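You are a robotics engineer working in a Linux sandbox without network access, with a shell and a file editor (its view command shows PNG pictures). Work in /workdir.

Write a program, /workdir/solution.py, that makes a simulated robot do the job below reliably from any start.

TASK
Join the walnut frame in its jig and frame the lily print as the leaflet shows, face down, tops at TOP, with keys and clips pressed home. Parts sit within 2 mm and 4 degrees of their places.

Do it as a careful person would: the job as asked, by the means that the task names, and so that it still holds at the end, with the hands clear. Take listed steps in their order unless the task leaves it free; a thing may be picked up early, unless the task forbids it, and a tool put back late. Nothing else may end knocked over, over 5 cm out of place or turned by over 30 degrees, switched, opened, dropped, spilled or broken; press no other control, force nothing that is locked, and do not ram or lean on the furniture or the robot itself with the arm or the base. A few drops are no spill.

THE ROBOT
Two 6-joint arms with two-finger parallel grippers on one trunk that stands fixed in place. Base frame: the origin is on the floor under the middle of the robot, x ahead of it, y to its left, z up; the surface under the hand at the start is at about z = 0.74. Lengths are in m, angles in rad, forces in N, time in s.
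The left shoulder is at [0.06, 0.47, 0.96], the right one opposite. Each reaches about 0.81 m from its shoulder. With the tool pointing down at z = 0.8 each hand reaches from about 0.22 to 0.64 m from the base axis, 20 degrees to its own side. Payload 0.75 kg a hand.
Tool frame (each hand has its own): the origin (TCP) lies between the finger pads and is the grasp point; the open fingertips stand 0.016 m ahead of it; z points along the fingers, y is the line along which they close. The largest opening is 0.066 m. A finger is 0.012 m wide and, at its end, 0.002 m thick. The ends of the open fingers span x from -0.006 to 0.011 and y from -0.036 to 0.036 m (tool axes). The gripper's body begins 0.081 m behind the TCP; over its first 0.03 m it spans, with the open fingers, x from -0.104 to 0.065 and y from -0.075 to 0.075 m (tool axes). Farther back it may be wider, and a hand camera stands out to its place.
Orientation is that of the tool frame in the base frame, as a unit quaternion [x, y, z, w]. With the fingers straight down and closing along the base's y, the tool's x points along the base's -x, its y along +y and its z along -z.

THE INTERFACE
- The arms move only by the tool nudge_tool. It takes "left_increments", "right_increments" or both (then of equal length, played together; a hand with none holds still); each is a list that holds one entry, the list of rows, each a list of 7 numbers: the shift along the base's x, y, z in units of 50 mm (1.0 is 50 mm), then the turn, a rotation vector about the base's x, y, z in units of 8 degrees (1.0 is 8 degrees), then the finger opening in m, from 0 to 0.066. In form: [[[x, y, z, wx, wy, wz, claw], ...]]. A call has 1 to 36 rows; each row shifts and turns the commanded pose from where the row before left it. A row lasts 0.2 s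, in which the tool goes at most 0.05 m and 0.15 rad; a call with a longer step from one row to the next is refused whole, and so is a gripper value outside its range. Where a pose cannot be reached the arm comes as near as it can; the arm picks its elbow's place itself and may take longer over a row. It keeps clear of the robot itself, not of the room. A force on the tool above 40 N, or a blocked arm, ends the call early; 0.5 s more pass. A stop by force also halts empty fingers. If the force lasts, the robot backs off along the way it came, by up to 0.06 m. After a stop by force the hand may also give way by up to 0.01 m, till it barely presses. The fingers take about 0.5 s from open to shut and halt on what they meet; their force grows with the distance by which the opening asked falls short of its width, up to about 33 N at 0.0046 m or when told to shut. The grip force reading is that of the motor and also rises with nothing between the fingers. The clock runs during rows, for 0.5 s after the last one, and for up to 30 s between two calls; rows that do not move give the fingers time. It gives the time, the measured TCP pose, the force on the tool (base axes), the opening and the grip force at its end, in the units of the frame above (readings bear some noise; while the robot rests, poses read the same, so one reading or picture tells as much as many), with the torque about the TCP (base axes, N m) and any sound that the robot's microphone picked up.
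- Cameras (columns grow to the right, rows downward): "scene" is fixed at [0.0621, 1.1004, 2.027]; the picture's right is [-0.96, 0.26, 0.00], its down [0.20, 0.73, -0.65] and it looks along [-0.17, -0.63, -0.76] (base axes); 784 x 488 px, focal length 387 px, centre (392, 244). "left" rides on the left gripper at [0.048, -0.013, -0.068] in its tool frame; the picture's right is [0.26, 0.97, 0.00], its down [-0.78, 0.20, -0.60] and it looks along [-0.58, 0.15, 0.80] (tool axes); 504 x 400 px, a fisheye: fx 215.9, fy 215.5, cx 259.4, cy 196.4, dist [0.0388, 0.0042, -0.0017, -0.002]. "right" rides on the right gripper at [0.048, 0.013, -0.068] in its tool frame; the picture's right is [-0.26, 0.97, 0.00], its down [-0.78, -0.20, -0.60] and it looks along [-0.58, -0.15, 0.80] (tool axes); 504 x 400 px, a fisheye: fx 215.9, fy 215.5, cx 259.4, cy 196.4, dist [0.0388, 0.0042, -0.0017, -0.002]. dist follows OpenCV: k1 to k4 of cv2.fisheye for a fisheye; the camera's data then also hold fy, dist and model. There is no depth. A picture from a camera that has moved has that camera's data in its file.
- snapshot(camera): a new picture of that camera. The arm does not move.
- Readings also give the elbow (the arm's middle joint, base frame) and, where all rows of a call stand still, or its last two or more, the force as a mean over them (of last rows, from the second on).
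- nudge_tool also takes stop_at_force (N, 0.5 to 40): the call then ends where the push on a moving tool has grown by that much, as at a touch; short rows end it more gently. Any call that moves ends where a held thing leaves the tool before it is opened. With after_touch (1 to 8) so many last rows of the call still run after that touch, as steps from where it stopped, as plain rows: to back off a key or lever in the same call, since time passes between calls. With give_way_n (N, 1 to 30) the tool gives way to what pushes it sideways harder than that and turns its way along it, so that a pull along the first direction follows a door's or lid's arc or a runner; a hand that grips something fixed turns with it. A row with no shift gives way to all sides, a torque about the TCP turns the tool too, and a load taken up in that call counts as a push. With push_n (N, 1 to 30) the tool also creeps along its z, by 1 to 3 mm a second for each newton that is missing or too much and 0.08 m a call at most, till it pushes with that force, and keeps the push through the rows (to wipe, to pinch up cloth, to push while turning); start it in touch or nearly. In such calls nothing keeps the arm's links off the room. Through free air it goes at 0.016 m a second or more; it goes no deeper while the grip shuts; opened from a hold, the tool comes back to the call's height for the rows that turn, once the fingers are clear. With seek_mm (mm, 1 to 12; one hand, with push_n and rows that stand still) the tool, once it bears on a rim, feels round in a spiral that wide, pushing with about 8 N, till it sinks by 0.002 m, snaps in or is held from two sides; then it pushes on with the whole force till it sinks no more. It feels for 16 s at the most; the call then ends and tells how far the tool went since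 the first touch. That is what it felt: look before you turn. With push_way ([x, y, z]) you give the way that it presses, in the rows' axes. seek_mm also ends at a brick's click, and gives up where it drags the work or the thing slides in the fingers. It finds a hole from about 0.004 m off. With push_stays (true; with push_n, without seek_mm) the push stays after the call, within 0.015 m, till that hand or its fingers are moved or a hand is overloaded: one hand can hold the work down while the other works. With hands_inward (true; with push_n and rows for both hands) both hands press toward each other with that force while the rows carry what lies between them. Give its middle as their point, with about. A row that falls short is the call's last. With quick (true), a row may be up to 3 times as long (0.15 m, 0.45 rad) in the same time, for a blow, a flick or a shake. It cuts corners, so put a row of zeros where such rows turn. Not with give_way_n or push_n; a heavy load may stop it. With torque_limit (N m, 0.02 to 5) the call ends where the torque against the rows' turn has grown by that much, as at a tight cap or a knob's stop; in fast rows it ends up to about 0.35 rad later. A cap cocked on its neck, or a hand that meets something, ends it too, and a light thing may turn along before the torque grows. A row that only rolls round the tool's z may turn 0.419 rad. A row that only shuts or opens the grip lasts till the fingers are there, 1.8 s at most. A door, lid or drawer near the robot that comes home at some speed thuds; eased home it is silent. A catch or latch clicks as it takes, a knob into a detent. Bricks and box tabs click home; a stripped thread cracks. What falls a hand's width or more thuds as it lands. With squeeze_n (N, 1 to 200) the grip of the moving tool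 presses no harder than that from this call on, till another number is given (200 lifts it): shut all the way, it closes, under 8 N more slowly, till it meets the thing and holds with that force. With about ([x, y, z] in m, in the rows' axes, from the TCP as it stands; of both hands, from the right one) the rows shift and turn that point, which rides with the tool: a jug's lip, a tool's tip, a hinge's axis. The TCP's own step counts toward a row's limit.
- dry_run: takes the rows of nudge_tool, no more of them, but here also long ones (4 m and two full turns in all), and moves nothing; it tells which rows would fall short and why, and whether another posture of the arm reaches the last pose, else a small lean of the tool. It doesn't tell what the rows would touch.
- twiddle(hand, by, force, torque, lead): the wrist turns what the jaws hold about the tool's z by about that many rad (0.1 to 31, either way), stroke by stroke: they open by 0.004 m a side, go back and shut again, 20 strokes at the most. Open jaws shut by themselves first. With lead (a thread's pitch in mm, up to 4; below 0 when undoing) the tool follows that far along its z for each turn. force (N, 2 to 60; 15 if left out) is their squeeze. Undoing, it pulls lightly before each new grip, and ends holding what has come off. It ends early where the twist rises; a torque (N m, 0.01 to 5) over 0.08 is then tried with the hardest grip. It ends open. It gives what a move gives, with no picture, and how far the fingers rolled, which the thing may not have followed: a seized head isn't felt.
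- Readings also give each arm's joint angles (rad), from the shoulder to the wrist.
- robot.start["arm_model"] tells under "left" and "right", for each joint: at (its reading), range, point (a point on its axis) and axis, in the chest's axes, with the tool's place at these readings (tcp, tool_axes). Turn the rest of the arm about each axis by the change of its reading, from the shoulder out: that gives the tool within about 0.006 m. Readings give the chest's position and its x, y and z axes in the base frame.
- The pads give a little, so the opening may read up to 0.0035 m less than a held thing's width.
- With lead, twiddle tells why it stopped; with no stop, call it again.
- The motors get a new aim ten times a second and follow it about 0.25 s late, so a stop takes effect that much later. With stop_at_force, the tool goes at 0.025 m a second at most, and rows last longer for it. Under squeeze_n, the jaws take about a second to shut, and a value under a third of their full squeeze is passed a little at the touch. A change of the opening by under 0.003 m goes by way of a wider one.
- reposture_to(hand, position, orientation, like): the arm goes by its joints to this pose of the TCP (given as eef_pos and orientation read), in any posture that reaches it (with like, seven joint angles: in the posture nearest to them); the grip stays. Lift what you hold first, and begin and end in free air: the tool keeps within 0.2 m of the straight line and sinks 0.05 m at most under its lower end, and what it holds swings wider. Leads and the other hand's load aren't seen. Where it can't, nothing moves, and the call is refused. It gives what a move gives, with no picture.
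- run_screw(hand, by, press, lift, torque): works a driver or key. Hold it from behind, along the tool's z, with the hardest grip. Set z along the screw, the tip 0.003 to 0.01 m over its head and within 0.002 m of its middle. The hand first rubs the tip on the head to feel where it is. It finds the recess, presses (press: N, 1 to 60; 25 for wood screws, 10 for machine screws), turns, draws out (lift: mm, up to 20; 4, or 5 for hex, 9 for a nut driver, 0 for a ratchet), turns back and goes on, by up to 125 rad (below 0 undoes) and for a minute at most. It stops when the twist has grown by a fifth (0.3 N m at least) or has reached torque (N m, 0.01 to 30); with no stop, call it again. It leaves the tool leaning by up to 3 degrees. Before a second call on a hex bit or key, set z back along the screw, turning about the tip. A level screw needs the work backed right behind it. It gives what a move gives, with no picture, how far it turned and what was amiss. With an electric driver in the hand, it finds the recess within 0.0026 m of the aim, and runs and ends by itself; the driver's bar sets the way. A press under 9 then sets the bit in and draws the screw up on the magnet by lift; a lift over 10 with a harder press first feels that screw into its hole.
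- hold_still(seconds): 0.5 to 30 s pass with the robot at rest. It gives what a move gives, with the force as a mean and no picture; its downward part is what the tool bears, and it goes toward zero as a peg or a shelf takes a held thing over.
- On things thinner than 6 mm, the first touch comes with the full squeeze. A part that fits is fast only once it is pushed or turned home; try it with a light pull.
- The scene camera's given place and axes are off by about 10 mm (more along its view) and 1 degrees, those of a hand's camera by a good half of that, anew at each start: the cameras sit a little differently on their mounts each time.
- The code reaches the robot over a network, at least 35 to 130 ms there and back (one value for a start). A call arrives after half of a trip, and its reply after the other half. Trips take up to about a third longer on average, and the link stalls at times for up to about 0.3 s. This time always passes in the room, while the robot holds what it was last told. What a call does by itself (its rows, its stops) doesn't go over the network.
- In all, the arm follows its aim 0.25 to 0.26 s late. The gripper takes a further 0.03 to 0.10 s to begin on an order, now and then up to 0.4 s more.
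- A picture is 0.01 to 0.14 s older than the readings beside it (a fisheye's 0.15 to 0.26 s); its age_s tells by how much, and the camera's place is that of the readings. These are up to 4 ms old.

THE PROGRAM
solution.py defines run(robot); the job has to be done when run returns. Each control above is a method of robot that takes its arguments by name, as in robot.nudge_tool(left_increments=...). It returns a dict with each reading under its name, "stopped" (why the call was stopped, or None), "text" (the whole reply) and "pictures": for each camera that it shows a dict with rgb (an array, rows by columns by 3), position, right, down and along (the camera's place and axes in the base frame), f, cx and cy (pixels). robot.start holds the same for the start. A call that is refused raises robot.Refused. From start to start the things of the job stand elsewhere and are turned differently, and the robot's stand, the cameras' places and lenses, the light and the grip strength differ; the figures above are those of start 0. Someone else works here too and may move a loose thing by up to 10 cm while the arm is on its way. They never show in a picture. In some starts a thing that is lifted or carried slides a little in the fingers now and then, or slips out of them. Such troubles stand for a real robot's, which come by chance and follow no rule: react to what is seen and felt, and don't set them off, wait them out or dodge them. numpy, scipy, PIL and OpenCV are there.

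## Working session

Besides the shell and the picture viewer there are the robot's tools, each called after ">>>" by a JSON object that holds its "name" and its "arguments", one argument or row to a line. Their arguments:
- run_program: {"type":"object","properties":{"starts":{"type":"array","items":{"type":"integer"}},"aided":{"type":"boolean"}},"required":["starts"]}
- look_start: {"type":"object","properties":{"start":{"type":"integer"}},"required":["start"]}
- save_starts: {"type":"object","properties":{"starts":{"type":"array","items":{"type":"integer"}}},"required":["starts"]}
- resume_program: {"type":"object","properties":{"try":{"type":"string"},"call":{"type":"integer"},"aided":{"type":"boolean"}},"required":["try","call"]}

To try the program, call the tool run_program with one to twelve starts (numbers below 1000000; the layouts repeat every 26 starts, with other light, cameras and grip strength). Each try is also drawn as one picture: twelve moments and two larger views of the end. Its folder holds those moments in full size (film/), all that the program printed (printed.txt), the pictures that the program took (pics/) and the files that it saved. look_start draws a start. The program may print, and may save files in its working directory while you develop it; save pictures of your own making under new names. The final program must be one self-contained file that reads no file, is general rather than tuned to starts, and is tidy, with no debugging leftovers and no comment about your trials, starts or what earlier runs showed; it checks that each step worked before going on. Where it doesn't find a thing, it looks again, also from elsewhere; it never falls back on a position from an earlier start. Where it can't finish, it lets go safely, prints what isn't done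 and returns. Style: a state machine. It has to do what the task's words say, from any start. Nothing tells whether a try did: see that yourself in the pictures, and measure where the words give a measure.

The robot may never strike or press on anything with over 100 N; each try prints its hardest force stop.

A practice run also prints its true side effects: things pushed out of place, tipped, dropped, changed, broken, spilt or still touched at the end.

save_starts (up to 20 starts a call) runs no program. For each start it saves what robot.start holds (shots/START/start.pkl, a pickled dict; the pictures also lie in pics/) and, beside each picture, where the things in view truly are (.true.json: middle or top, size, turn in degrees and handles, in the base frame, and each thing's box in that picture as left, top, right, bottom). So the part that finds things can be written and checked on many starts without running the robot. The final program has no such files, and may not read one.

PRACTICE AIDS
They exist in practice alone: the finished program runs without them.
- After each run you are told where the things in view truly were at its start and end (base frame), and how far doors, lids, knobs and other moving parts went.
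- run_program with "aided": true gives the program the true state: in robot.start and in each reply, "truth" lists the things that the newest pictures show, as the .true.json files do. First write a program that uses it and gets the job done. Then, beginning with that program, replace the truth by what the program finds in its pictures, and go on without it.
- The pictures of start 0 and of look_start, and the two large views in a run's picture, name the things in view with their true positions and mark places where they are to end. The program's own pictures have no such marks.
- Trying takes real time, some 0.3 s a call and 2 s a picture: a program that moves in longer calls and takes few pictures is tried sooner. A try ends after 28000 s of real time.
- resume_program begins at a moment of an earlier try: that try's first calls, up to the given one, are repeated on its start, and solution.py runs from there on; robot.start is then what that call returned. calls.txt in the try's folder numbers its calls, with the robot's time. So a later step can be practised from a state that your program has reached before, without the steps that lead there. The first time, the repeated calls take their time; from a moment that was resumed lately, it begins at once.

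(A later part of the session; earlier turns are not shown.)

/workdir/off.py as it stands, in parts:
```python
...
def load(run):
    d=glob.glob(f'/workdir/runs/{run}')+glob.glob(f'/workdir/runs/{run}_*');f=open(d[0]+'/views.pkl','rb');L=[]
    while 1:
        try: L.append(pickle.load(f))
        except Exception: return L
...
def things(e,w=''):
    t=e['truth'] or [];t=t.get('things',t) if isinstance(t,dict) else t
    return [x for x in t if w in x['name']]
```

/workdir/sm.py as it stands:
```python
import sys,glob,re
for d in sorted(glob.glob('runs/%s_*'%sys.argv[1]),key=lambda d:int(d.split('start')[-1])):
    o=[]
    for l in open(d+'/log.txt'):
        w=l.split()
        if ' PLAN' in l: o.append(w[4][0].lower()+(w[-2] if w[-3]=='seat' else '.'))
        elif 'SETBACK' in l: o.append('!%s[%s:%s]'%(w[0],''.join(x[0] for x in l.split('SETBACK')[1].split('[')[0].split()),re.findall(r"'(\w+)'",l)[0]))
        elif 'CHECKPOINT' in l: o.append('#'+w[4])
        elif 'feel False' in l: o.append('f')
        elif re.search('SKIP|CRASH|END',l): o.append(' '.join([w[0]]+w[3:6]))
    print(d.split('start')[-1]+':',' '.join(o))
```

>>> {"name": "run_program", "arguments": {
  "starts": [74,75,77,87,88,89,90,95,96,104,110,111],
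  "aided": true
}}

```text
start 74: the program ran to its end; ended at 1551 s after 880 calls; force stops 0; side effects: none; picture: runs/041_start74/film.png
truly, at the start (base frame, m): mitred rail middle [0.486, -0.232, 0.763], turned -1.0 degrees; mitred rail middle [0.486, -0.292, 0.763], turned -1.0 degrees; mitred rail middle [0.485, -0.352, 0.763], turned -1.0 degrees; mitred rail middle [0.526, -0.459, 0.759], turned -174.0 degrees; acrylic pane middle [0.547, 0.299, 0.831], turned -90.0 degrees; lily pond print middle [0.61, 0.299, 0.831], turned -90.0 degrees; hardboard back middle [0.676, 0.299, 0.831], turned -90.0 degrees; dovetail key middle [0.37, 0.348, 0.748], turned -108.0 degrees; retaining clip middle [0.464, 0.46, 0.747], turned -4.0 degrees; dovetail key middle [0.42, 0.324, 0.759], turned -45.0 degrees; retaining clip middle [0.507, 0.323, 0.761], turned 62.0 degrees; dovetail key middle [0.42, 0.274, 0.759], turned -45.0 degrees; retaining clip middle [0.478, 0.274, 0.761], turned -90.0 degrees; dovetail key middle [0.357, 0.223, 0.748], turned -174.0 degrees; retaining clip middle [0.511, 0.207, 0.758], turned 6.0 degrees; moulding board middle [0.486, -0.322, 0.745], turned -91.0 degrees
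truly, at the end (base frame, m): mitred rail middle [0.544, -0.13, 0.769], turned -1.0 degrees; mitred rail middle [0.637, -0.042, 0.769], turned 89.0 degrees; mitred rail middle [0.456, -0.037, 0.769], turned -91.0 degrees; mitred rail middle [0.549, 0.051, 0.769], turned 179.0 degrees; hardboard back middle [0.546, -0.04, 0.78], turned -91.0 degrees; dovetail key middle [0.453, -0.129, 0.773], turned -91.0 degrees; retaining clip middle [0.632, -0.041, 0.783], turned 88.0 degrees; dovetail key middle [0.458, 0.054, 0.773], turned 178.0 degrees; retaining clip middle [0.544, -0.125, 0.783], turned -2.0 degrees; dovetail key middle [0.636, -0.133, 0.773], turned -2.0 degrees; retaining clip middle [0.549, 0.046, 0.783], turned 179.0 degrees; dovetail key middle [0.64, 0.05, 0.773], turned -91.0 degrees; retaining clip middle [0.461, -0.037, 0.783], turned -92.0 degrees; moulding board middle [0.486, -0.322, 0.745], turned -91.0 degrees; sheet board middle [0.505, 0.301, 0.756], turned -89.0 degrees

start 75: the program ran to its end; ended at 1740 s after 964 calls; force stops 0; side effects: none; picture: runs/041_start75/film.png
truly, at the start (base frame, m): mitred rail middle [0.527, -0.259, 0.763], turned -13.0 degrees; mitred rail middle [0.528, -0.349, 0.763], turned -18.0 degrees; mitred rail middle [0.51, -0.406, 0.763], turned -18.0 degrees; mitred rail middle [0.459, -0.475, 0.763], turned 176.0 degrees; acrylic pane middle [0.547, 0.249, 0.831], turned -90.0 degrees; lily pond print middle [0.61, 0.249, 0.831], turned -90.0 degrees; hardboard back middle [0.676, 0.249, 0.831], turned -90.0 degrees; dovetail key middle [0.348, 0.362, 0.748], turned -21.0 degrees; retaining clip middle [0.452, 0.374, 0.747], turned 73.0 degrees; dovetail key middle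 [0.42, 0.274, 0.759], turned -45.0 degrees; retaining clip middle [0.513, 0.266, 0.756], turned -27.0 degrees; dovetail key middle [0.373, 0.213, 0.748], turned -99.0 degrees; retaining clip middle [0.518, 0.2, 0.758], turned -90.0 degrees; dovetail key middle [0.359, 0.149, 0.748], turned 153.0 degrees; retaining clip middle [0.447, 0.118, 0.747], turned -20.0 degrees; squaring jig middle [0.55, -0.066, 0.755], turned -90.0 degrees
truly, at the end (base frame, m): mitred rail middle [0.54, -0.162, 0.769], turned -4.0 degrees; mitred rail middle [0.637, -0.078, 0.769], turned 86.0 degrees; mitred rail middle [0.456, -0.065, 0.769], turned -94.0 degrees; mitred rail middle [0.553, 0.019, 0.769], turned 176.0 degrees; lily pond print middle [0.546, -0.072, 0.776], turned -94.0 degrees; hardboard back middle [0.546, -0.072, 0.78], turned -94.0 degrees; dovetail key middle [0.449, -0.157, 0.773], turned -94.0 degrees; retaining clip middle [0.552, 0.014, 0.783], turned 176.0 degrees; dovetail key middle [0.462, 0.026, 0.773], turned 176.0 degrees; dovetail key middle [0.632, -0.169, 0.773], turned -4.0 degrees; retaining clip middle [0.632, -0.078, 0.783], turned 87.0 degrees; dovetail key middle [0.644, 0.013, 0.773], turned -94.0 degrees; retaining clip middle [0.461, -0.066, 0.783], turned -94.0 degrees; moulding board middle [0.519, -0.377, 0.745], turned -108.0 degrees; sheet board middle [0.506, 0.251, 0.756], turned -89.0 degrees

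start 77: the program ran to its end; ended at 2009 s after 1139 calls; force stops 0; side effects: none; picture: runs/041_start77/film.png
truly, at the start (base frame, m): mitred rail middle [0.422, -0.492, 0.752], turned 170.0 degrees; mitred rail middle [0.479, -0.278, 0.763], turned -7.0 degrees; mitred rail middle [0.471, -0.338, 0.763], turned -7.0 degrees; mitred rail middle [0.464, -0.397, 0.763], turned -7.0 degrees; acrylic pane middle [0.497, 0.299, 0.831], turned -90.0 degrees; lily pond print middle [0.56, 0.299, 0.831], turned -90.0 degrees; hardboard back middle [0.626, 0.299, 0.831], turned -90.0 degrees; dovetail key middle [0.352, 0.454, 0.748], turned -169.0 degrees; dovetail key middle [0.37, 0.324, 0.759], turned -45.0 degrees; retaining clip middle [0.429, 0.324, 0.761], turned -90.0 degrees; dovetail key middle [0.392, 0.271, 0.759], turned 46.0 degrees; retaining clip middle [0.468, 0.283, 0.756], turned 30.0 degrees; dovetail key middle [0.298, 0.205, 0.748], turned 40.0 degrees; retaining clip middle [0.437, 0.183, 0.753], turned 176.0 degrees; squaring jig middle [0.5, -0.016, 0.755], turned -90.0 degrees; moulding board middle [0.475, -0.308, 0.745], turned -97.0 degrees
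truly, at the end (base frame, m): mitred rail middle [0.587, -0.034, 0.769], turned 88.0 degrees; mitred rail middle [0.494, -0.122, 0.769], turned -2.0 degrees; mitred rail middle [0.406, -0.029, 0.769], turned -92.0 degrees; mitred rail middle [0.499, 0.058, 0.769], turned 178.0 degrees; hardboard back middle [0.496, -0.032, 0.78], turned -92.0 degrees; retaining clip middle [0.411, -0.029, 0.783], turned -90.0 degrees; dovetail key middle [0.407, 0.062, 0.773], turned 178.0 degrees; retaining clip middle [0.499, 0.053, 0.783], turned 178.0 degrees; dovetail key middle [0.402, -0.121, 0.773], turned -91.0 degrees; dovetail key middle [0.59, 0.057, 0.773], turned 89.0 degrees; retaining clip middle [0.494, -0.117, 0.783], turned -2.0 degrees; moulding board middle [0.475, -0.308, 0.745], turned -97.0 degrees; sheet board middle [0.496, 0.299, 0.756], turned -90.0 degrees

start 87: the program ran to its end; ended at 1566 s after 874 calls; force stops 0; side effects: none; picture: runs/041_start87/film.png
truly, at the start (base frame, m): mitred rail middle [0.514, -0.247, 0.757], turned 175.0 degrees; mitred rail middle [0.489, -0.354, 0.763], turned -8.0 degrees; mitred rail middle [0.48, -0.414, 0.763], turned -8.0 degrees; mitred rail middle [0.48, -0.575, 0.757], turned -142.0 degrees; acrylic pane middle [0.497, 0.249, 0.831], turned -90.0 degrees; lily pond print middle [0.56, 0.249, 0.831], turned -90.0 degrees; hardboard back middle [0.626, 0.249, 0.831], turned -90.0 degrees; dovetail key middle [0.345, 0.351, 0.759], turned 109.0 degrees; retaining clip middle [0.443, 0.366, 0.753], turned 51.0 degrees; dovetail key middle [0.367, 0.305, 0.759], turned 111.0 degrees; retaining clip middle [0.455, 0.269, 0.761], turned 57.0 degrees; dovetail key middle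 [0.319, 0.247, 0.748], turned 139.0 degrees; retaining clip middle [0.456, 0.19, 0.761], turned 125.0 degrees; dovetail key middle [0.306, 0.141, 0.748], turned -159.0 degrees; retaining clip middle [0.41, 0.135, 0.753], turned 166.0 degrees; sheet board middle [0.495, 0.249, 0.756], turned -90.0 degrees
truly, at the end (base frame, m): mitred rail middle [0.492, -0.16, 0.769], turned -2.0 degrees; mitred rail middle [0.586, -0.073, 0.769], turned 88.0 degrees; mitred rail middle [0.405, -0.066, 0.769], turned -92.0 degrees; mitred rail middle [0.498, 0.021, 0.769], turned 178.0 degrees; hardboard back middle [0.494, -0.069, 0.78], turned -92.0 degrees; dovetail key middle [0.407, 0.025, 0.773], turned 177.0 degrees; retaining clip middle [0.498, 0.016, 0.783], turned 178.0 degrees; dovetail key middle [0.4, -0.157, 0.773], turned 88.0 degrees; retaining clip middle [0.41, -0.066, 0.783], turned -92.0 degrees; dovetail key middle [0.583, -0.164, 0.773], turned 178.0 degrees; retaining clip middle [0.492, -0.155, 0.783], turned -2.0 degrees; dovetail key middle [0.59, 0.019, 0.773], turned -92.0 degrees; retaining clip middle [0.581, -0.072, 0.783], turned 87.0 degrees; moulding board middle [0.485, -0.384, 0.745], turned -98.0 degrees; sheet board middle [0.495, 0.249, 0.756], turned -90.0 degrees

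start 88: the program ran to its end; ended at 1504 s after 855 calls; force stops 0; side effects: none; picture: runs/041_start88/film.png
truly, at the start (base frame, m): mitred rail middle [0.59, -0.265, 0.763], turned -3.0 degrees; mitred rail middle [0.538, -0.354, 0.763], turned 1.0 degrees; mitred rail middle [0.539, -0.414, 0.763], turned 1.0 degrees; mitred rail middle [0.547, -0.543, 0.758], turned 148.0 degrees; acrylic pane middle [0.497, 0.249, 0.831], turned -90.0 degrees; lily pond print middle [0.56, 0.249, 0.831], turned -90.0 degrees; hardboard back middle [0.626, 0.249, 0.831], turned -90.0 degrees; dovetail key middle [0.38, 0.382, 0.746], turned -16.0 degrees; retaining clip middle [0.446, 0.31, 0.761], turned 120.0 degrees; dovetail key middle [0.306, 0.294, 0.748], turned -92.0 degrees; retaining clip middle [0.428, 0.274, 0.761], turned -90.0 degrees; dovetail key middle [0.365, 0.249, 0.759], turned -46.0 degrees; retaining clip middle [0.463, 0.266, 0.758], turned 3.0 degrees; dovetail key middle [0.383, 0.121, 0.748], turned -52.0 degrees; retaining clip middle [0.417, 0.119, 0.745], turned -163.0 degrees; sheet board middle [0.495, 0.249, 0.756], turned -90.0 degrees
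truly, at the end (base frame, m): mitred rail middle [0.586, -0.078, 0.769], turned 87.0 degrees; mitred rail middle [0.492, -0.163, 0.769], turned -3.0 degrees; mitred rail middle [0.406, -0.069, 0.769], turned -93.0 degrees; mitred rail middle [0.5, 0.017, 0.769], turned 177.0 degrees; hardboard back middle [0.495, -0.074, 0.78], turned -93.0 degrees; dovetail key middle [0.583, -0.169, 0.773], turned -3.0 degrees; retaining clip middle [0.5, 0.012, 0.783], turned 177.0 degrees; dovetail key middle [0.409, 0.023, 0.773], turned -4.0 degrees; retaining clip middle [0.581, -0.077, 0.783], turned 88.0 degrees; dovetail key middle [0.4, -0.16, 0.773], turned -93.0 degrees; retaining clip middle [0.411, -0.069, 0.783], turned -92.0 degrees; dovetail key middle [0.592, 0.014, 0.773], turned -94.0 degrees; retaining clip middle [0.492, -0.158, 0.783], turned -2.0 degrees; moulding board middle [0.538, -0.384, 0.745], turned -89.0 degrees; sheet board middle [0.495, 0.249, 0.756], turned -90.0 degrees

start 89: the program ran to its end; ended at 1690 s after 959 calls; force stops 0; side effects: none; picture: runs/041_start89/film.png
truly, at the start (base frame, m): mitred rail middle [0.445, -0.277, 0.763], turned 7.0 degrees; mitred rail middle [0.452, -0.337, 0.763], turned 7.0 degrees; mitred rail middle [0.46, -0.396, 0.763], turned 7.0 degrees; mitred rail middle [0.457, -0.555, 0.752], turned -30.0 degrees; acrylic pane middle [0.506, 0.25, 0.831], turned -89.0 degrees; lily pond print middle [0.569, 0.25, 0.831], turned -89.0 degrees; hardboard back middle [0.635, 0.251, 0.831], turned -89.0 degrees; dovetail key middle [0.395, 0.397, 0.748], turned 3.0 degrees; retaining clip middle [0.437, 0.324, 0.761], turned -89.0 degrees; dovetail key middle [0.335, 0.266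, 0.748], turned -31.0 degrees; retaining clip middle [0.437, 0.274, 0.761], turned -89.0 degrees; dovetail key middle [0.307, 0.206, 0.748], turned 3.0 degrees; retaining clip middle [0.438, 0.224, 0.761], turned -89.0 degrees; dovetail key middle [0.321, 0.153, 0.749], turned 86.0 degrees; retaining clip middle [0.444, 0.12, 0.745], turned -151.0 degrees; sheet board middle [0.504, 0.25, 0.756], turned -89.0 degrees
truly, at the end (base frame, m): mitred rail middle [0.49, -0.162, 0.769], turned -3.0 degrees; mitred rail middle [0.586, -0.077, 0.769], turned 87.0 degrees; mitred rail middle [0.501, 0.018, 0.769], turned 177.0 degrees; mitred rail middle [0.405, -0.067, 0.769], turned -93.0 degrees; hardboard back middle [0.495, -0.071, 0.78], turned -93.0 degrees; dovetail key middle [0.592, 0.014, 0.773], turned -94.0 degrees; retaining clip middle [0.5, 0.013, 0.783], turned 176.0 degrees; dovetail key middle [0.409, 0.025, 0.773], turned 177.0 degrees; retaining clip middle [0.41, -0.067, 0.783], turned -92.0 degrees; dovetail key middle [0.399, -0.158, 0.773], turned -93.0 degrees; retaining clip middle [0.581, -0.077, 0.783], turned 87.0 degrees; dovetail key middle [0.581, -0.169, 0.773], turned -3.0 degrees; retaining clip middle [0.49, -0.157, 0.783], turned -3.0 degrees; moulding board middle [0.456, -0.367, 0.745], turned -83.0 degrees; sheet board middle [0.504, 0.25, 0.756], turned -89.0 degrees

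start 90: the program ran to its end; ended at 1714 s after 969 calls; force stops 0; side effects: none; picture: runs/041_start90/film.png
truly, at the start (base frame, m): mitred rail middle [0.555, -0.312, 0.763], turned -5.0 degrees; mitred rail middle [0.549, -0.372, 0.763], turned -5.0 degrees; mitred rail middle [0.543, -0.431, 0.763], turned -5.0 degrees; mitred rail middle [0.606, -0.563, 0.759], turned -150.0 degrees; acrylic pane middle [0.497, 0.199, 0.831], turned -90.0 degrees; lily pond print middle [0.56, 0.199, 0.831], turned -90.0 degrees; hardboard back middle [0.626, 0.199, 0.831], turned -90.0 degrees; dovetail key middle [0.304, 0.308, 0.748], turned -151.0 degrees; dovetail key middle [0.315, 0.237, 0.748], turned -134.0 degrees; retaining clip middle [0.428, 0.224, 0.761], turned -90.0 degrees; dovetail key middle [0.308, 0.159, 0.748], turned -159.0 degrees; retaining clip middle [0.428, 0.174, 0.761], turned -90.0 degrees; dovetail key middle [0.347, 0.141, 0.759], turned 99.0 degrees; retaining clip middle [0.375, 0.049, 0.745], turned 22.0 degrees; squaring jig middle [0.5, -0.116, 0.755], turned -90.0 degrees; sheet board middle [0.495, 0.199, 0.756], turned -90.0 degrees
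truly, at the end (base frame, m): mitred rail middle [0.491, -0.207, 0.769], turned -2.0 degrees; mitred rail middle [0.497, -0.027, 0.769], turned 178.0 degrees; mitred rail middle [0.585, -0.12, 0.769], turned 88.0 degrees; mitred rail middle [0.404, -0.114, 0.769], turned -92.0 degrees; hardboard back middle [0.494, -0.117, 0.78], turned -92.0 degrees; dovetail key middle [0.406, -0.022, 0.773], turned -2.0 degrees; retaining clip middle [0.409, -0.114, 0.783], turned -92.0 degrees; dovetail key middle [0.4, -0.205, 0.773], turned 88.0 degrees; retaining clip middle [0.497, -0.032, 0.783], turned 178.0 degrees; dovetail key middle [0.582, -0.212, 0.773], turned 178.0 degrees; retaining clip middle [0.58, -0.12, 0.783], turned 88.0 degrees; dovetail key middle [0.589, -0.029, 0.773], turned 88.0 degrees; retaining clip middle [0.491, -0.202, 0.783], turned -3.0 degrees; moulding board middle [0.546, -0.401, 0.745], turned -95.0 degrees; sheet board middle [0.495, 0.199, 0.756], turned -90.0 degrees

start 95: the program ran to its end; ended at 1942 s after 1078 calls; force stops 0; side effects: none; picture: runs/041_start95/film.png
truly, at the start (base frame, m): mitred rail middle [0.434, -0.498, 0.763], turned -169.0 degrees; mitred rail middle [0.548, -0.276, 0.763], turned -175.0 degrees; mitred rail middle [0.509, -0.425, 0.763], turned 13.0 degrees; mitred rail middle [0.595, -0.523, 0.752], turned 8.0 degrees; acrylic pane middle [0.547, 0.251, 0.831], turned -90.0 degrees; lily pond print middle [0.611, 0.251, 0.831], turned -90.0 degrees; hardboard back middle [0.677, 0.25, 0.831], turned -90.0 degrees; dovetail key middle [0.439, 0.36, 0.759], turned -88.0 degrees; dovetail key middle [0.399, 0.277, 0.759], turned 64.0 degrees; retaining clip middle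 [0.512, 0.286, 0.758], turned 150.0 degrees; dovetail key middle [0.421, 0.227, 0.759], turned -45.0 degrees; retaining clip middle [0.443, 0.244, 0.756], turned 20.0 degrees; dovetail key middle [0.344, 0.152, 0.748], turned 0.0 degrees; retaining clip middle [0.515, 0.115, 0.747], turned -9.0 degrees; moulding board middle [0.502, -0.396, 0.745], turned -77.0 degrees; squaring jig middle [0.55, -0.066, 0.755], turned -90.0 degrees
truly, at the end (base frame, m): mitred rail middle [0.544, -0.157, 0.769], turned -2.0 degrees; mitred rail middle [0.637, -0.07, 0.769], turned 88.0 degrees; mitred rail middle [0.55, 0.024, 0.769], turned 178.0 degrees; mitred rail middle [0.456, -0.063, 0.769], turned -92.0 degrees; hardboard back middle [0.546, -0.066, 0.78], turned -92.0 degrees; dovetail key middle [0.459, 0.029, 0.773], turned -2.0 degrees; retaining clip middle [0.55, 0.019, 0.783], turned 176.0 degrees; retaining clip middle [0.632, -0.07, 0.783], turned 88.0 degrees; dovetail key middle [0.452, -0.154, 0.773], turned -91.0 degrees; retaining clip middle [0.544, -0.152, 0.783], turned -3.0 degrees; dovetail key middle [0.642, 0.022, 0.773], turned 87.0 degrees; retaining clip middle [0.461, -0.063, 0.783], turned -93.0 degrees; moulding board middle [0.502, -0.396, 0.745], turned -77.0 degrees; sheet board middle [0.508, 0.253, 0.756], turned -90.0 degrees

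start 96: the program ran to its end; ended at 1471 s after 803 calls; force stops 0; side effects: none; picture: runs/041_start96/film.png
truly, at the start (base frame, m): mitred rail middle [0.498, -0.26, 0.763], turned 5.0 degrees; mitred rail middle [0.503, -0.319, 0.763], turned 5.0 degrees; mitred rail middle [0.508, -0.379, 0.763], turned 5.0 degrees; mitred rail middle [0.536, -0.516, 0.76], turned -78.0 degrees; acrylic pane middle [0.508, 0.255, 0.831], turned -89.0 degrees; lily pond print middle [0.572, 0.256, 0.831], turned -89.0 degrees; hardboard back middle [0.638, 0.257, 0.831], turned -89.0 degrees; dovetail key middle [0.29, 0.308, 0.748], turned -120.0 degrees; retaining clip middle [0.435, 0.368, 0.753], turned 10.0 degrees; dovetail key middle [0.328, 0.275, 0.746], turned -151.0 degrees; retaining clip middle [0.44, 0.279, 0.761], turned -89.0 degrees; dovetail key middle [0.318, 0.193, 0.748], turned 26.0 degrees; retaining clip middle [0.486, 0.184, 0.756], turned 160.0 degrees; dovetail key middle [0.389, 0.097, 0.748], turned -95.0 degrees; retaining clip middle [0.423, 0.11, 0.745], turned 12.0 degrees; squaring jig middle [0.5, -0.066, 0.755], turned -90.0 degrees
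truly, at the end (base frame, m): mitred rail middle [0.494, -0.157, 0.769], turned -2.0 degrees; mitred rail middle [0.502, 0.023, 0.769], turned 178.0 degrees; mitred rail middle [0.589, -0.07, 0.769], turned 88.0 degrees; mitred rail middle [0.408, -0.064, 0.769], turned -92.0 degrees; hardboard back middle [0.497, -0.067, 0.78], turned -92.0 degrees; dovetail key middle [0.41, 0.028, 0.773], turned -2.0 degrees; retaining clip middle [0.413, -0.064, 0.783], turned -92.0 degrees; dovetail key middle [0.403, -0.155, 0.773], turned 88.0 degrees; retaining clip middle [0.501, 0.018, 0.783], turned 178.0 degrees; dovetail key middle [0.586, -0.162, 0.773], turned -2.0 degrees; retaining clip middle [0.584, -0.07, 0.783], turned 87.0 degrees; dovetail key middle [0.593, 0.021, 0.773], turned -92.0 degrees; retaining clip middle [0.495, -0.152, 0.783], turned -2.0 degrees; moulding board middle [0.506, -0.349, 0.745], turned -85.0 degrees; sheet board middle [0.507, 0.255, 0.756], turned -89.0 degrees

start 104: the program ran to its end; ended at 1484 s after 834 calls; force stops 0; side effects: none; picture: runs/041_start104/film.png
truly, at the start (base frame, m): mitred rail middle [0.516, -0.542, 0.752], turned -23.0 degrees; mitred rail middle [0.549, -0.291, 0.763], turned -174.0 degrees; mitred rail middle [0.515, -0.412, 0.763], turned -13.0 degrees; mitred rail middle [0.501, -0.471, 0.763], turned -13.0 degrees; acrylic pane middle [0.497, 0.249, 0.831], turned -90.0 degrees; lily pond print middle [0.56, 0.249, 0.831], turned -90.0 degrees; hardboard back middle [0.626, 0.249, 0.831], turned -90.0 degrees; dovetail key middle [0.325, 0.35, 0.748], turned 138.0 degrees; retaining clip middle [0.445, 0.31, 0.761], turned 69.0 degrees; dovetail key middle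 [0.342, 0.278, 0.759], turned -57.0 degrees; retaining clip middle [0.428, 0.274, 0.761], turned -90.0 degrees; dovetail key middle [0.325, 0.229, 0.748], turned -126.0 degrees; retaining clip middle [0.428, 0.224, 0.761], turned -90.0 degrees; dovetail key middle [0.406, 0.143, 0.759], turned 131.0 degrees; retaining clip middle [0.465, 0.154, 0.758], turned -23.0 degrees; sheet board middle [0.495, 0.249, 0.756], turned -90.0 degrees
truly, at the end (base frame, m): mitred rail middle [0.5, 0.019, 0.769], turned 177.0 degrees; mitred rail middle [0.491, -0.161, 0.769], turned -3.0 degrees; mitred rail middle [0.586, -0.076, 0.769], turned 87.0 degrees; mitred rail middle [0.405, -0.067, 0.769], turned -93.0 degrees; hardboard back middle [0.495, -0.072, 0.78], turned -93.0 degrees; dovetail key middle [0.4, -0.158, 0.773], turned 88.0 degrees; retaining clip middle [0.5, 0.014, 0.783], turned 178.0 degrees; dovetail key middle [0.409, 0.025, 0.773], turned 177.0 degrees; retaining clip middle [0.41, -0.067, 0.783], turned -91.0 degrees; dovetail key middle [0.592, 0.016, 0.773], turned -93.0 degrees; retaining clip middle [0.491, -0.156, 0.783], turned -3.0 degrees; dovetail key middle [0.583, -0.167, 0.773], turned 177.0 degrees; retaining clip middle [0.581, -0.075, 0.783], turned 87.0 degrees; moulding board middle [0.521, -0.383, 0.745], turned -103.0 degrees; sheet board middle [0.495, 0.249, 0.756], turned -90.0 degrees

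start 110: the program ran to its end; ended at 1925 s after 1061 calls; force stops 0; side effects: none; picture: runs/041_start110/film.png
truly, at the start (base frame, m): mitred rail middle [0.623, -0.215, 0.763], turned 2.0 degrees; mitred rail middle [0.626, -0.275, 0.763], turned 2.0 degrees; mitred rail middle [0.628, -0.335, 0.763], turned 2.0 degrees; mitred rail middle [0.555, -0.51, 0.752], turned -16.0 degrees; acrylic pane middle [0.545, 0.299, 0.831], turned -90.0 degrees; lily pond print middle [0.61, 0.299, 0.831], turned -90.0 degrees; hardboard back middle [0.677, 0.299, 0.831], turned -90.0 degrees; dovetail key middle [0.425, 0.421, 0.748], turned -37.0 degrees; retaining clip middle [0.479, 0.374, 0.761], turned -90.0 degrees; dovetail key middle [0.42, 0.324, 0.759], turned -45.0 degrees; retaining clip middle [0.514, 0.33, 0.758], turned -111.0 degrees; dovetail key middle [0.446, 0.278, 0.759], turned 134.0 degrees; retaining clip middle [0.512, 0.252, 0.761], turned 100.0 degrees; dovetail key middle [0.366, 0.171, 0.746], turned -151.0 degrees; retaining clip middle [0.473, 0.179, 0.747], turned -60.0 degrees; squaring jig middle [0.55, -0.016, 0.755], turned -90.0 degrees
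truly, at the end (base frame, m): mitred rail middle [0.544, -0.136, 0.769], turned -1.0 degrees; mitred rail middle [0.637, -0.047, 0.769], turned 89.0 degrees; mitred rail middle [0.548, 0.045, 0.769], turned 179.0 degrees; mitred rail middle [0.456, -0.044, 0.769], turned -91.0 degrees; hardboard back middle [0.545, -0.046, 0.78], turned -91.0 degrees; dovetail key middle [0.636, -0.139, 0.773], turned 179.0 degrees; retaining clip middle [0.548, 0.04, 0.783], turned 178.0 degrees; dovetail key middle [0.453, -0.135, 0.773], turned -91.0 degrees; retaining clip middle [0.632, -0.047, 0.783], turned 88.0 degrees; dovetail key middle [0.456, 0.048, 0.773], turned -1.0 degrees; retaining clip middle [0.461, -0.044, 0.783], turned -91.0 degrees; retaining clip middle [0.544, -0.131, 0.783], turned -1.0 degrees; sheet board middle [0.504, 0.301, 0.756], turned -89.0 degrees; moulding board middle [0.627, -0.306, 0.745], turned -88.0 degrees

start 111: the program ran to its end; ended at 1545 s after 886 calls; force stops 0; side effects: none; picture: runs/041_start111/film.png
truly, at the start (base frame, m): mitred rail middle [0.545, -0.291, 0.763], turned 0.0 degrees; mitred rail middle [0.565, -0.231, 0.752], turned -1.0 degrees; mitred rail middle [0.539, -0.556, 0.752], turned 12.0 degrees; mitred rail middle [0.493, -0.407, 0.763], turned -10.0 degrees; acrylic pane middle [0.547, 0.249, 0.831], turned -90.0 degrees; lily pond print middle [0.61, 0.249, 0.831], turned -90.0 degrees; hardboard back middle [0.676, 0.249, 0.831], turned -90.0 degrees; dovetail key middle [0.346, 0.36, 0.748], turned -178.0 degrees; retaining clip middle [0.43, 0.416, 0.747], turned 96.0 degrees; dovetail key middle [0.362, 0.26, 0.748], turned -162.0 degrees; retaining clip middle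 [0.517, 0.299, 0.758], turned -128.0 degrees; dovetail key middle [0.409, 0.244, 0.759], turned -155.0 degrees; retaining clip middle [0.478, 0.224, 0.761], turned -90.0 degrees; dovetail key middle [0.42, 0.174, 0.759], turned -45.0 degrees; retaining clip middle [0.478, 0.174, 0.761], turned -90.0 degrees; squaring jig middle [0.55, -0.066, 0.755], turned -90.0 degrees
truly, at the end (base frame, m): mitred rail middle [0.542, -0.157, 0.769], turned -3.0 degrees; mitred rail middle [0.637, -0.071, 0.769], turned 87.0 degrees; mitred rail middle [0.456, -0.061, 0.769], turned -93.0 degrees; mitred rail middle [0.552, 0.024, 0.769], turned 177.0 degrees; hardboard back middle [0.546, -0.067, 0.78], turned -93.0 degrees; dovetail key middle [0.633, -0.163, 0.773], turned 177.0 degrees; retaining clip middle [0.632, -0.071, 0.783], turned 87.0 degrees; dovetail key middle [0.45, -0.153, 0.773], turned 87.0 degrees; retaining clip middle [0.542, -0.152, 0.783], turned -3.0 degrees; dovetail key middle [0.46, 0.03, 0.773], turned 177.0 degrees; retaining clip middle [0.461, -0.062, 0.783], turned -94.0 degrees; dovetail key middle [0.643, 0.02, 0.773], turned 87.0 degrees; moulding board middle [0.545, -0.381, 0.745], turned -90.0 degrees; sheet board middle [0.508, 0.252, 0.756], turned -89.0 degrees
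```

```bash
cd /workdir; cp -r src bak_src_041; python3 sm.py 041; grep -H "pop\|thud" runs/041_*/log.txt
```

```text
74: #0 r0 #1 r. r1 r1 #2 r2 #3 r3 #4 k4 #5 k. k7 #6 k. k6 #7 k. k5 #8 p8 #9 p9 #10 b10 #11 c12 #12 c11 #13 c. c14 #14 c. c13 #15 1551 END 15
75: #0 r0 #1 r. r1 r1 #2 r2 !315[trawsoiw:play] !316[aphsootf:check_hold] r2 #3 r. r3 #4 k4 #5 k. k7 #6 k. k6 #7 k. k5 #8 p8 #9 p9 #10 b10 #11 c12 #12 c11 #13 c. c. !1425[trawsoiw:play] !1426[aphsootf:check_hold] c. c14 #14 c. c13 #15 1740 END 15
77: #0 r0 #1 r1 #2 r2 #3 r3 #4 k4 #5 k. k7 #6 k. k6 #7 k. k5 #8 p8 #9 p9 #10 b10 #11 c12 #12 c11 #13 c. c13 c13 !1557[apinh:secure] c13 #14 c. c14 #15 #8 #9 #10 #11 #12 #13 #14 #15 2008 END 15
87: #0 r0 #1 r. r1 r1 #2 r2 #3 r3 #4 k4 #5 k. k7 #6 k. k6 #7 !737[apinwiw:study] k. k5 f #8 p8 #9 p9 #10 b10 #11 c12 #12 c11 #13 c. c14 #14 c. c13 #15 1566 END 15
88: #0 r0 #1 r1 #2 r2 !274[trawsoiw:play] !276[aphsootf:check_hold] r2 #3 r3 #4 k4 #5 k. k7 #6 k. k6 #7 k5 k5 #8 p8 #9 p9 #10 b10 #11 c12 #12 c11 #13 c. !1184[apinitfaisb:track_load] c. c14 #14 c. c13 #15 1504 END 15
89: #0 r0 #1 r1 #2 r2 #3 r3 #4 k4 #5 k. k7 #6 k. k. k. k6 #7 !740[apinwiw:study] k. k. k5 #8 p8 #9 p9 #10 b10 #11 c12 f #12 c11 #13 c. !1356[tfdncoapae:close_on] c. c. c14 #14 c. c13 #15 1690 END 15
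90: #0 r0 #1 r1 #2 r2 #3 r3 !325[aphbm:grip] !334[apinwiw:study] r3 #4 k4 #5 k. k7 #6 k. k6 #7 k5 k5 #8 p8 #9 p9 #10 b10 #11 c12 #12 c. c11 #13 c14 c14 f f !1427[apinh:secure] c. c14 #14 c. c13 #15 1714 END 15
95: #0 r0 #1 r1 #2 r. r2 #3 r3 #4 k4 #5 k. k7 #6 k. k6 #7 k. k5 #8 p8 #9 p9 #10 b10 #11 c12 !1163[apinh:secure] c12 c12 #12 c11 !1322[apinh:secure] c11 !1397[apinh:secure] #13 c. c. c. c14 #14 c. c. c. c. c13 #15 1942 END 15
96: #0 r0 #1 r1 #2 r2 #3 r3 #4 k. k7 #5 k4 #6 k. k6 #7 k5 k5 #8 p8 #9 p9 #10 b10 #11 c12 #12 c11 #13 c. c14 #14 c. c13 #15 1471 END 15
104: #0 r0 #1 r1 #2 r2 #3 r3 #4 k4 #5 k. k7 #6 k. k6 #7 k. k5 #8 p8 #9 p9 #10 b10 #11 c12 #12 c11 !1126[apinh:secure] c11 #13 c. c14 #14 c. c13 #15 1484 END 15
110: #0 r0 #1 r. !231[trawsoiw:play] !233[aphsootf:check_hold] r. r1 r1 #2 r2 !386[trawsoiw:play] !387[aphsootf:check_hold] r. r2 #3 r. r3 #4 k4 #5 k. k7 #6 k. k6 #7 k. k5 #8 p8 #9 p9 #10 b10 #11 c12 #12 #n1 !1354[tinwtthoap:fetch] c11 #13 c. c14 #14 #n2 !1592[tinwtthoap:fetch] c. !1625[tfhmsotwtap:close_on] c. c. c. c13 !1832[apinh:secure] c13 #15 1925 END 15
111: #0 r0 #1 r1 #2 r2 #3 r3 #4 k4 #5 k. k7 #6 k. k6 f #7 k. k5 #8 p8 #9 p9 #10 b10 #11 c12 #12 c11 #13 c. c14 #14 c. c13 #15 1545 END 15
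runs/041_start77/log.txt:1542 c876 v143 TEXT None heard: pop
```

```bash
cd /workdir; for d in runs/041_*; do echo -n "$d snaps $(grep -c snap $d/log.txt) pops $(grep -c pop $d/log.txt); "; done; echo; python3 - <<'E'
from off import *
for s in (75,77):
    L=load('041_start%d'%s)
    for e in L[-2:]: print(s,[(np.round(np.array(x['centre'])*1e3).astype(int).tolist(),x['yaw']) for x in things(e,'retaining clip')])
E
for s in 77 90 95 104 110; do echo == $s; grep -B4 "SETBACK a part is not home" runs/041_start$s/log.txt | cut -c1-110; done
```

```text
runs/041_start104 snaps 8 pops 0; runs/041_start110 snaps 8 pops 0; runs/041_start111 snaps 8 pops 0; runs/041_start74 snaps 8 pops 0; runs/041_start75 snaps 8 pops 0; runs/041_start77 snaps 9 pops 1; runs/041_start87 snaps 8 pops 0; runs/041_start88 snaps 8 pops 0; runs/041_start89 snaps 8 pops 0; runs/041_start90 snaps 8 pops 0; runs/041_start95 snaps 8 pops 0; runs/041_start96 snaps 8 pops 0; 
75 [([460, 19, 783], 177.0), ([450, -151, 783], -3.0), ([540, -70, 783], 87.0), ([370, -61, 783], -93.0)]
75 [([552, 14, 783], 176.0), ([541, -157, 783], -4.0), ([632, -78, 783], 87.0), ([461, -66, 783], -94.0)]
77 [([338, -29, 783], -90.0), ([424, 55, 783], 179.0), ([508, -31, 783], 87.0), ([422, -116, 783], -1.0)]
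77 [([411, -29, 783], -90.0), ([499, 53, 783], 178.0), ([582, -34, 783], 87.0), ([494, -117, 783], -2.0)]
== 77
1542 c876 v143 TEXT None heard: pop
1557 c884 v146   f147 fit_on_bench FRAME 0.65 607 [0.5 0.3 0.1|-0.0 -0.0 0.1]
1557 c884 v146   f148 small CLIP 0.63 442 [9.4 -1.4 -0.7|-1.6 -0.1 173.1]
1557 c884 v146     (514.3 -37.9 781.7 y173.1 t1.0) 0.83
1557 c884 v146 SETBACK a part is not home ['secure', 'secure', 'w']
== 90
1427 c814 v159   f170 fit_on_bench FRAME 0.58 927 [-0.5 -0.7 0.0|-0.0 0.0 -0.2]
1427 c814 v159   f171 fit_on_bench FRAME 0.58 927 [-0.5 -0.7 -0.0|-0.0 0.0 -0.2]
1427 c814 v159   f172 small CLIP 0.57 448 [1.3 -7.0 3.4|68.6 83.5 71.0]
1427 c814 v159     (423.5 -208.9 785.2 y100.0 t98.1) 0.74
1427 c814 v159 SETBACK a part is not home ['secure', 'secure', 'w']
== 95
1142 c652 v127   feel True 17 [-1.1 0.4 2.7|0.1 -0.1 -0.0]
1163 c666 v130   f132 fit_on_bench FRAME 0.66 845 [0.8 -1.3 -0.0|0.0 -0.0 0.3]
1163 c666 v130   f133 small CLIP 0.59 432 [2.4 6.0 -2.7|-1.2 1.7 -73.5]
1163 c666 v130     (468.6 30.5 779.4 y-73.5 t1.9) 0.68
1163 c666 v130 SETBACK a part is not home ['secure', 'secure', 'w']
--
1298 c735 v145   feel True 8 [0.2 0.0 2.8|0.1 -0.0 -0.1]
1322 c750 v148   f144 fit_on_bench FRAME 0.7 971 [0.2 0.5 -0.0|-0.0 -0.0 -0.1]
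1322 c750 v148   f145 small CLIP 0.66 432 [-7.8 -0.8 -3.9|-1.2 0.2 -6.1]
1322 c750 v148     (371.4 -60.8 778.0 y-6.1 t1.2) 0.7
1322 c750 v148 SETBACK a part is not home ['secure', 'secure', 'w']
--
1367 c774 v155     (371.1 -59.7 779.8 y-1.5 t0.7) 0.87
1380 c782 v155   touch 1.4
1388 c789 v155   touch 1.49
1395 c796 v155   touch 1.45
1397 c797 v155 SETBACK a part is not home ['secure', 'secure', 'w']
== 104
1104 c624 v130   feel True 2 [0.5 0.3 2.2|0.1 -0.1 0.2]
1126 c638 v133   f140 fit_on_bench FRAME 0.72 907 [0.7 -0.3 -0.0|0.0 -0.0 -0.0]
1126 c638 v133   f141 small CLIP 0.62 432 [-7.8 -1.6 -1.5|-4.2 0.7 1.7]
1126 c638 v133     (326.2 -65.6 780.6 y1.6 t4.3) 0.86
1126 c638 v133 SETBACK a part is not home ['secure', 'secure', 'w']
== 110
1809 c990 v206   feel True 4 [-0.3 -0.4 2.4|-0.1 0.0 0.1]
1832 c1004 v209   f192 fit_on_bench FRAME 0.77 549 [-0.4 0.1 0.0|0.0 -0.0 -0.2]
1832 c1004 v209   f193 small CLIP 0.7 438 [8.8 -0.0 -0.9|0.0 1.0 -176.9]
1832 c1004 v209     (552.5 -39.8 781.2 y-176.9 t0.6) 0.65
1832 c1004 v209 SETBACK a part is not home ['secure', 'secure', 'w']
```

```bash
cd /workdir; for s in 75 88 110; do echo == $s; grep -B5 -A4 "SETBACK the right arm was stopped" runs/041_start$s/log.txt | cut -c1-200; done
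```

```text
== 75
 297 c164 v52   f69 study RAIL 0.83 256 [0.5 -0.3 0.1|-0.5 -0.1 -0.1]
 297 c164 v52 PLAN RAIL (526.0 -261.3 749.5 y-12.9 t1.3) right cost 3.11 w 34/50 lean 24>24 seat 2 0.2s
 304 c167 v53   f70 <lambda> RAIL 0.74 325 [0.0 -0.1 -0.1|0.2 0.1 0.1]
 309 c170 v53   grip 33.1
 315 c173 v53 TEXT stopped in row 9 (right hand): the held thing left the tool; the commanded pose is now the measured one stopped in row 9 (right hand): the held thing left the tool; the commanded po
 315 c173 v53 SETBACK the right arm was stopped on its way ['play', '_pl', 'follow']
 316 c175 v53 SETBACK a part has slipped out of the fingers ['check_hold', 'recover', 'run']
 329 c183 v56 FOUND RAIL [[527, -350, 761], [522, -278, 767]]
 346 c189 v59   f78 study RAIL 0.82 481 [-0.4 -1.1 0.1|-2.2 1.0 0.1]
 346 c189 v59 PLAN RAIL (526.6 -351.2 749.2 y-17.6 t1.4) right cost 3.68 w 34/50 lean 18>18 seat 2 0.3s
--
1392 c768 v157     (460.0 -39.5 786.3 y102.5 t99.8) 0.65
1392 c768 v157 PLAN CLIP (460.0 -39.5 786.3 y102.5 t99.8) right cost 10.07 w 13/17 lean 50>52 seat (457.0 -59.0 787.1 y-108.1 t17.0) 8.0s
1409 c771 v158   f168 <lambda> CLIP 0.74 156 [0.6 -0.2 -0.0|-0.1 -0.2 -0.1]
1417 c777 v158   grip 12.5
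1425 c780 v158 TEXT stopped in row 22 (right hand): the held thing left the tool; the commanded pose is now the measured one stopped in row 22 (right hand): the held thing left the tool; the commanded
1425 c780 v158 SETBACK the right arm was stopped on its way ['play', '_pl', 'follow']
1426 c782 v158 SETBACK a part has slipped out of the fingers ['check_hold', 'recover', 'run']
1436 c790 v161 FOUND CLIP [[478, 202, 756], [457, -62, 785]]
1448 c796 v164   f169 small CLIP 0.74 447 [5.0 -5.1 0.8|28.0 120.8 102.3]
1448 c796 v164     (462.3 -67.0 785.8 y152.3 t99.0) 0.77
== 88
 263 c157 v48   f59 study RAIL 0.83 319 [1.8 -1.0 0.3|-0.8 -0.2 -0.1]
 263 c157 v48 PLAN RAIL (539.4 -358.2 748.5 y1.1 t2.0) right cost 2.15 w 34/50 lean 12>12 seat 2 0.2s
 267 c160 v49   f60 <lambda> RAIL 0.67 315 [-0.2 -1.0 0.4|-1.1 0.1 -0.2]
 272 c163 v49   grip 33.5
 274 c164 v49 TEXT stopped in row 8 (right hand): the held thing left the tool; the commanded pose is now the measured one stopped in row 8 (right hand): the held thing left the tool; the commanded po
 274 c164 v49 SETBACK the right arm was stopped on its way ['play', '_pl', 'follow']
 276 c166 v49 SETBACK a part has slipped out of the fingers ['check_hold', 'recover', 'run']
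 286 c174 v52 FOUND RAIL [[591, -266, 759], [536, -373, 761]]
 295 c180 v55   f65 study RAIL 0.81 503 [0.5 -2.4 2.5|-0.3 0.6 -0.1]
 295 c180 v55 PLAN RAIL (591.5 -269.1 749.1 y-2.8 t2.2) right cost 1.54 w 34/50 lean 18>18 seat 2 0.2s
== 110
 214 c126 v41   f53 study RAIL 0.84 319 [-0.3 -0.5 0.3|-0.3 0.1 0.0]
 214 c126 v41 PLAN RAIL (632.9 -270.2 747.4 y2.4 t1.2) right cost 4.81 w 34/50 lean 18>18 seat (456.9 -36.7 763.4 y104.3 t0.0) 2.8s
 224 c129 v42   f54 <lambda> RAIL 0.68 315 [-0.5 1.2 1.1|0.1 0.6 0.3]
 229 c132 v42   grip 33.2
 231 c133 v42 TEXT stopped in row 8 (right hand): the held thing left the tool; the commanded pose is now the measured one stopped in row 8 (right hand): the held thing left the tool; the commanded po
 231 c133 v42 SETBACK the right arm was stopped on its way ['play', '_pl', 'follow']
 233 c135 v42 SETBACK a part has slipped out of the fingers ['check_hold', 'recover', 'run']
 247 c143 v45 FOUND RAIL [[634, -329, 762], [631, -209, 759], [632, -269, 761]]
 258 c149 v48   f59 study RAIL 0.87 541 [0.8 -0.8 -1.0|-0.3 -0.2 -0.0]
 258 c149 v48 PLAN RAIL (634.3 -330.6 748.7 y2.4 t1.7) right cost 4.98 w 34/50 lean 18>18 seat (456.9 -36.7 763.4 y119.3 t0.0) 4.1s
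--
 368 c214 v63   f68 study RAIL 0.83 319 [-0.5 -1.1 1.7|-0.5 0.3 -0.0]
 368 c214 v63 PLAN RAIL (630.1 -210.3 748.5 y2.3 t1.6) right cost 4.23 w 34/50 lean 30>30 seat 2 0.1s
 375 c217 v64   f69 <lambda> RAIL 0.72 342 [0.3 1.2 0.3|0.2 -0.1 0.1]
 380 c220 v64   grip 33.4
 386 c223 v64 TEXT stopped in row 8 (right hand): the held thing left the tool; the commanded pose is now the measured one stopped in row 8 (right hand): the held thing left the tool; the commanded po
 386 c223 v64 SETBACK the right arm was stopped on its way ['play', '_pl', 'follow']
 387 c225 v64 SETBACK a part has slipped out of the fingers ['check_hold', 'recover', 'run']
 401 c233 v67 FOUND RAIL [[632, -269, 761], [633, -233, 766]]
 413 c239 v70   f72 study RAIL 0.86 529 [0.1 -3.2 -0.2|0.1 -0.1 1.3]
 413 c239 v70 PLAN RAIL (632.5 -272.6 748.4 y3.7 t1.4) right cost 8.31 w 34/38 lean 12>12 seat (585.8 -341.2 748.2 y-42.6 t0.2) 4.7s
```

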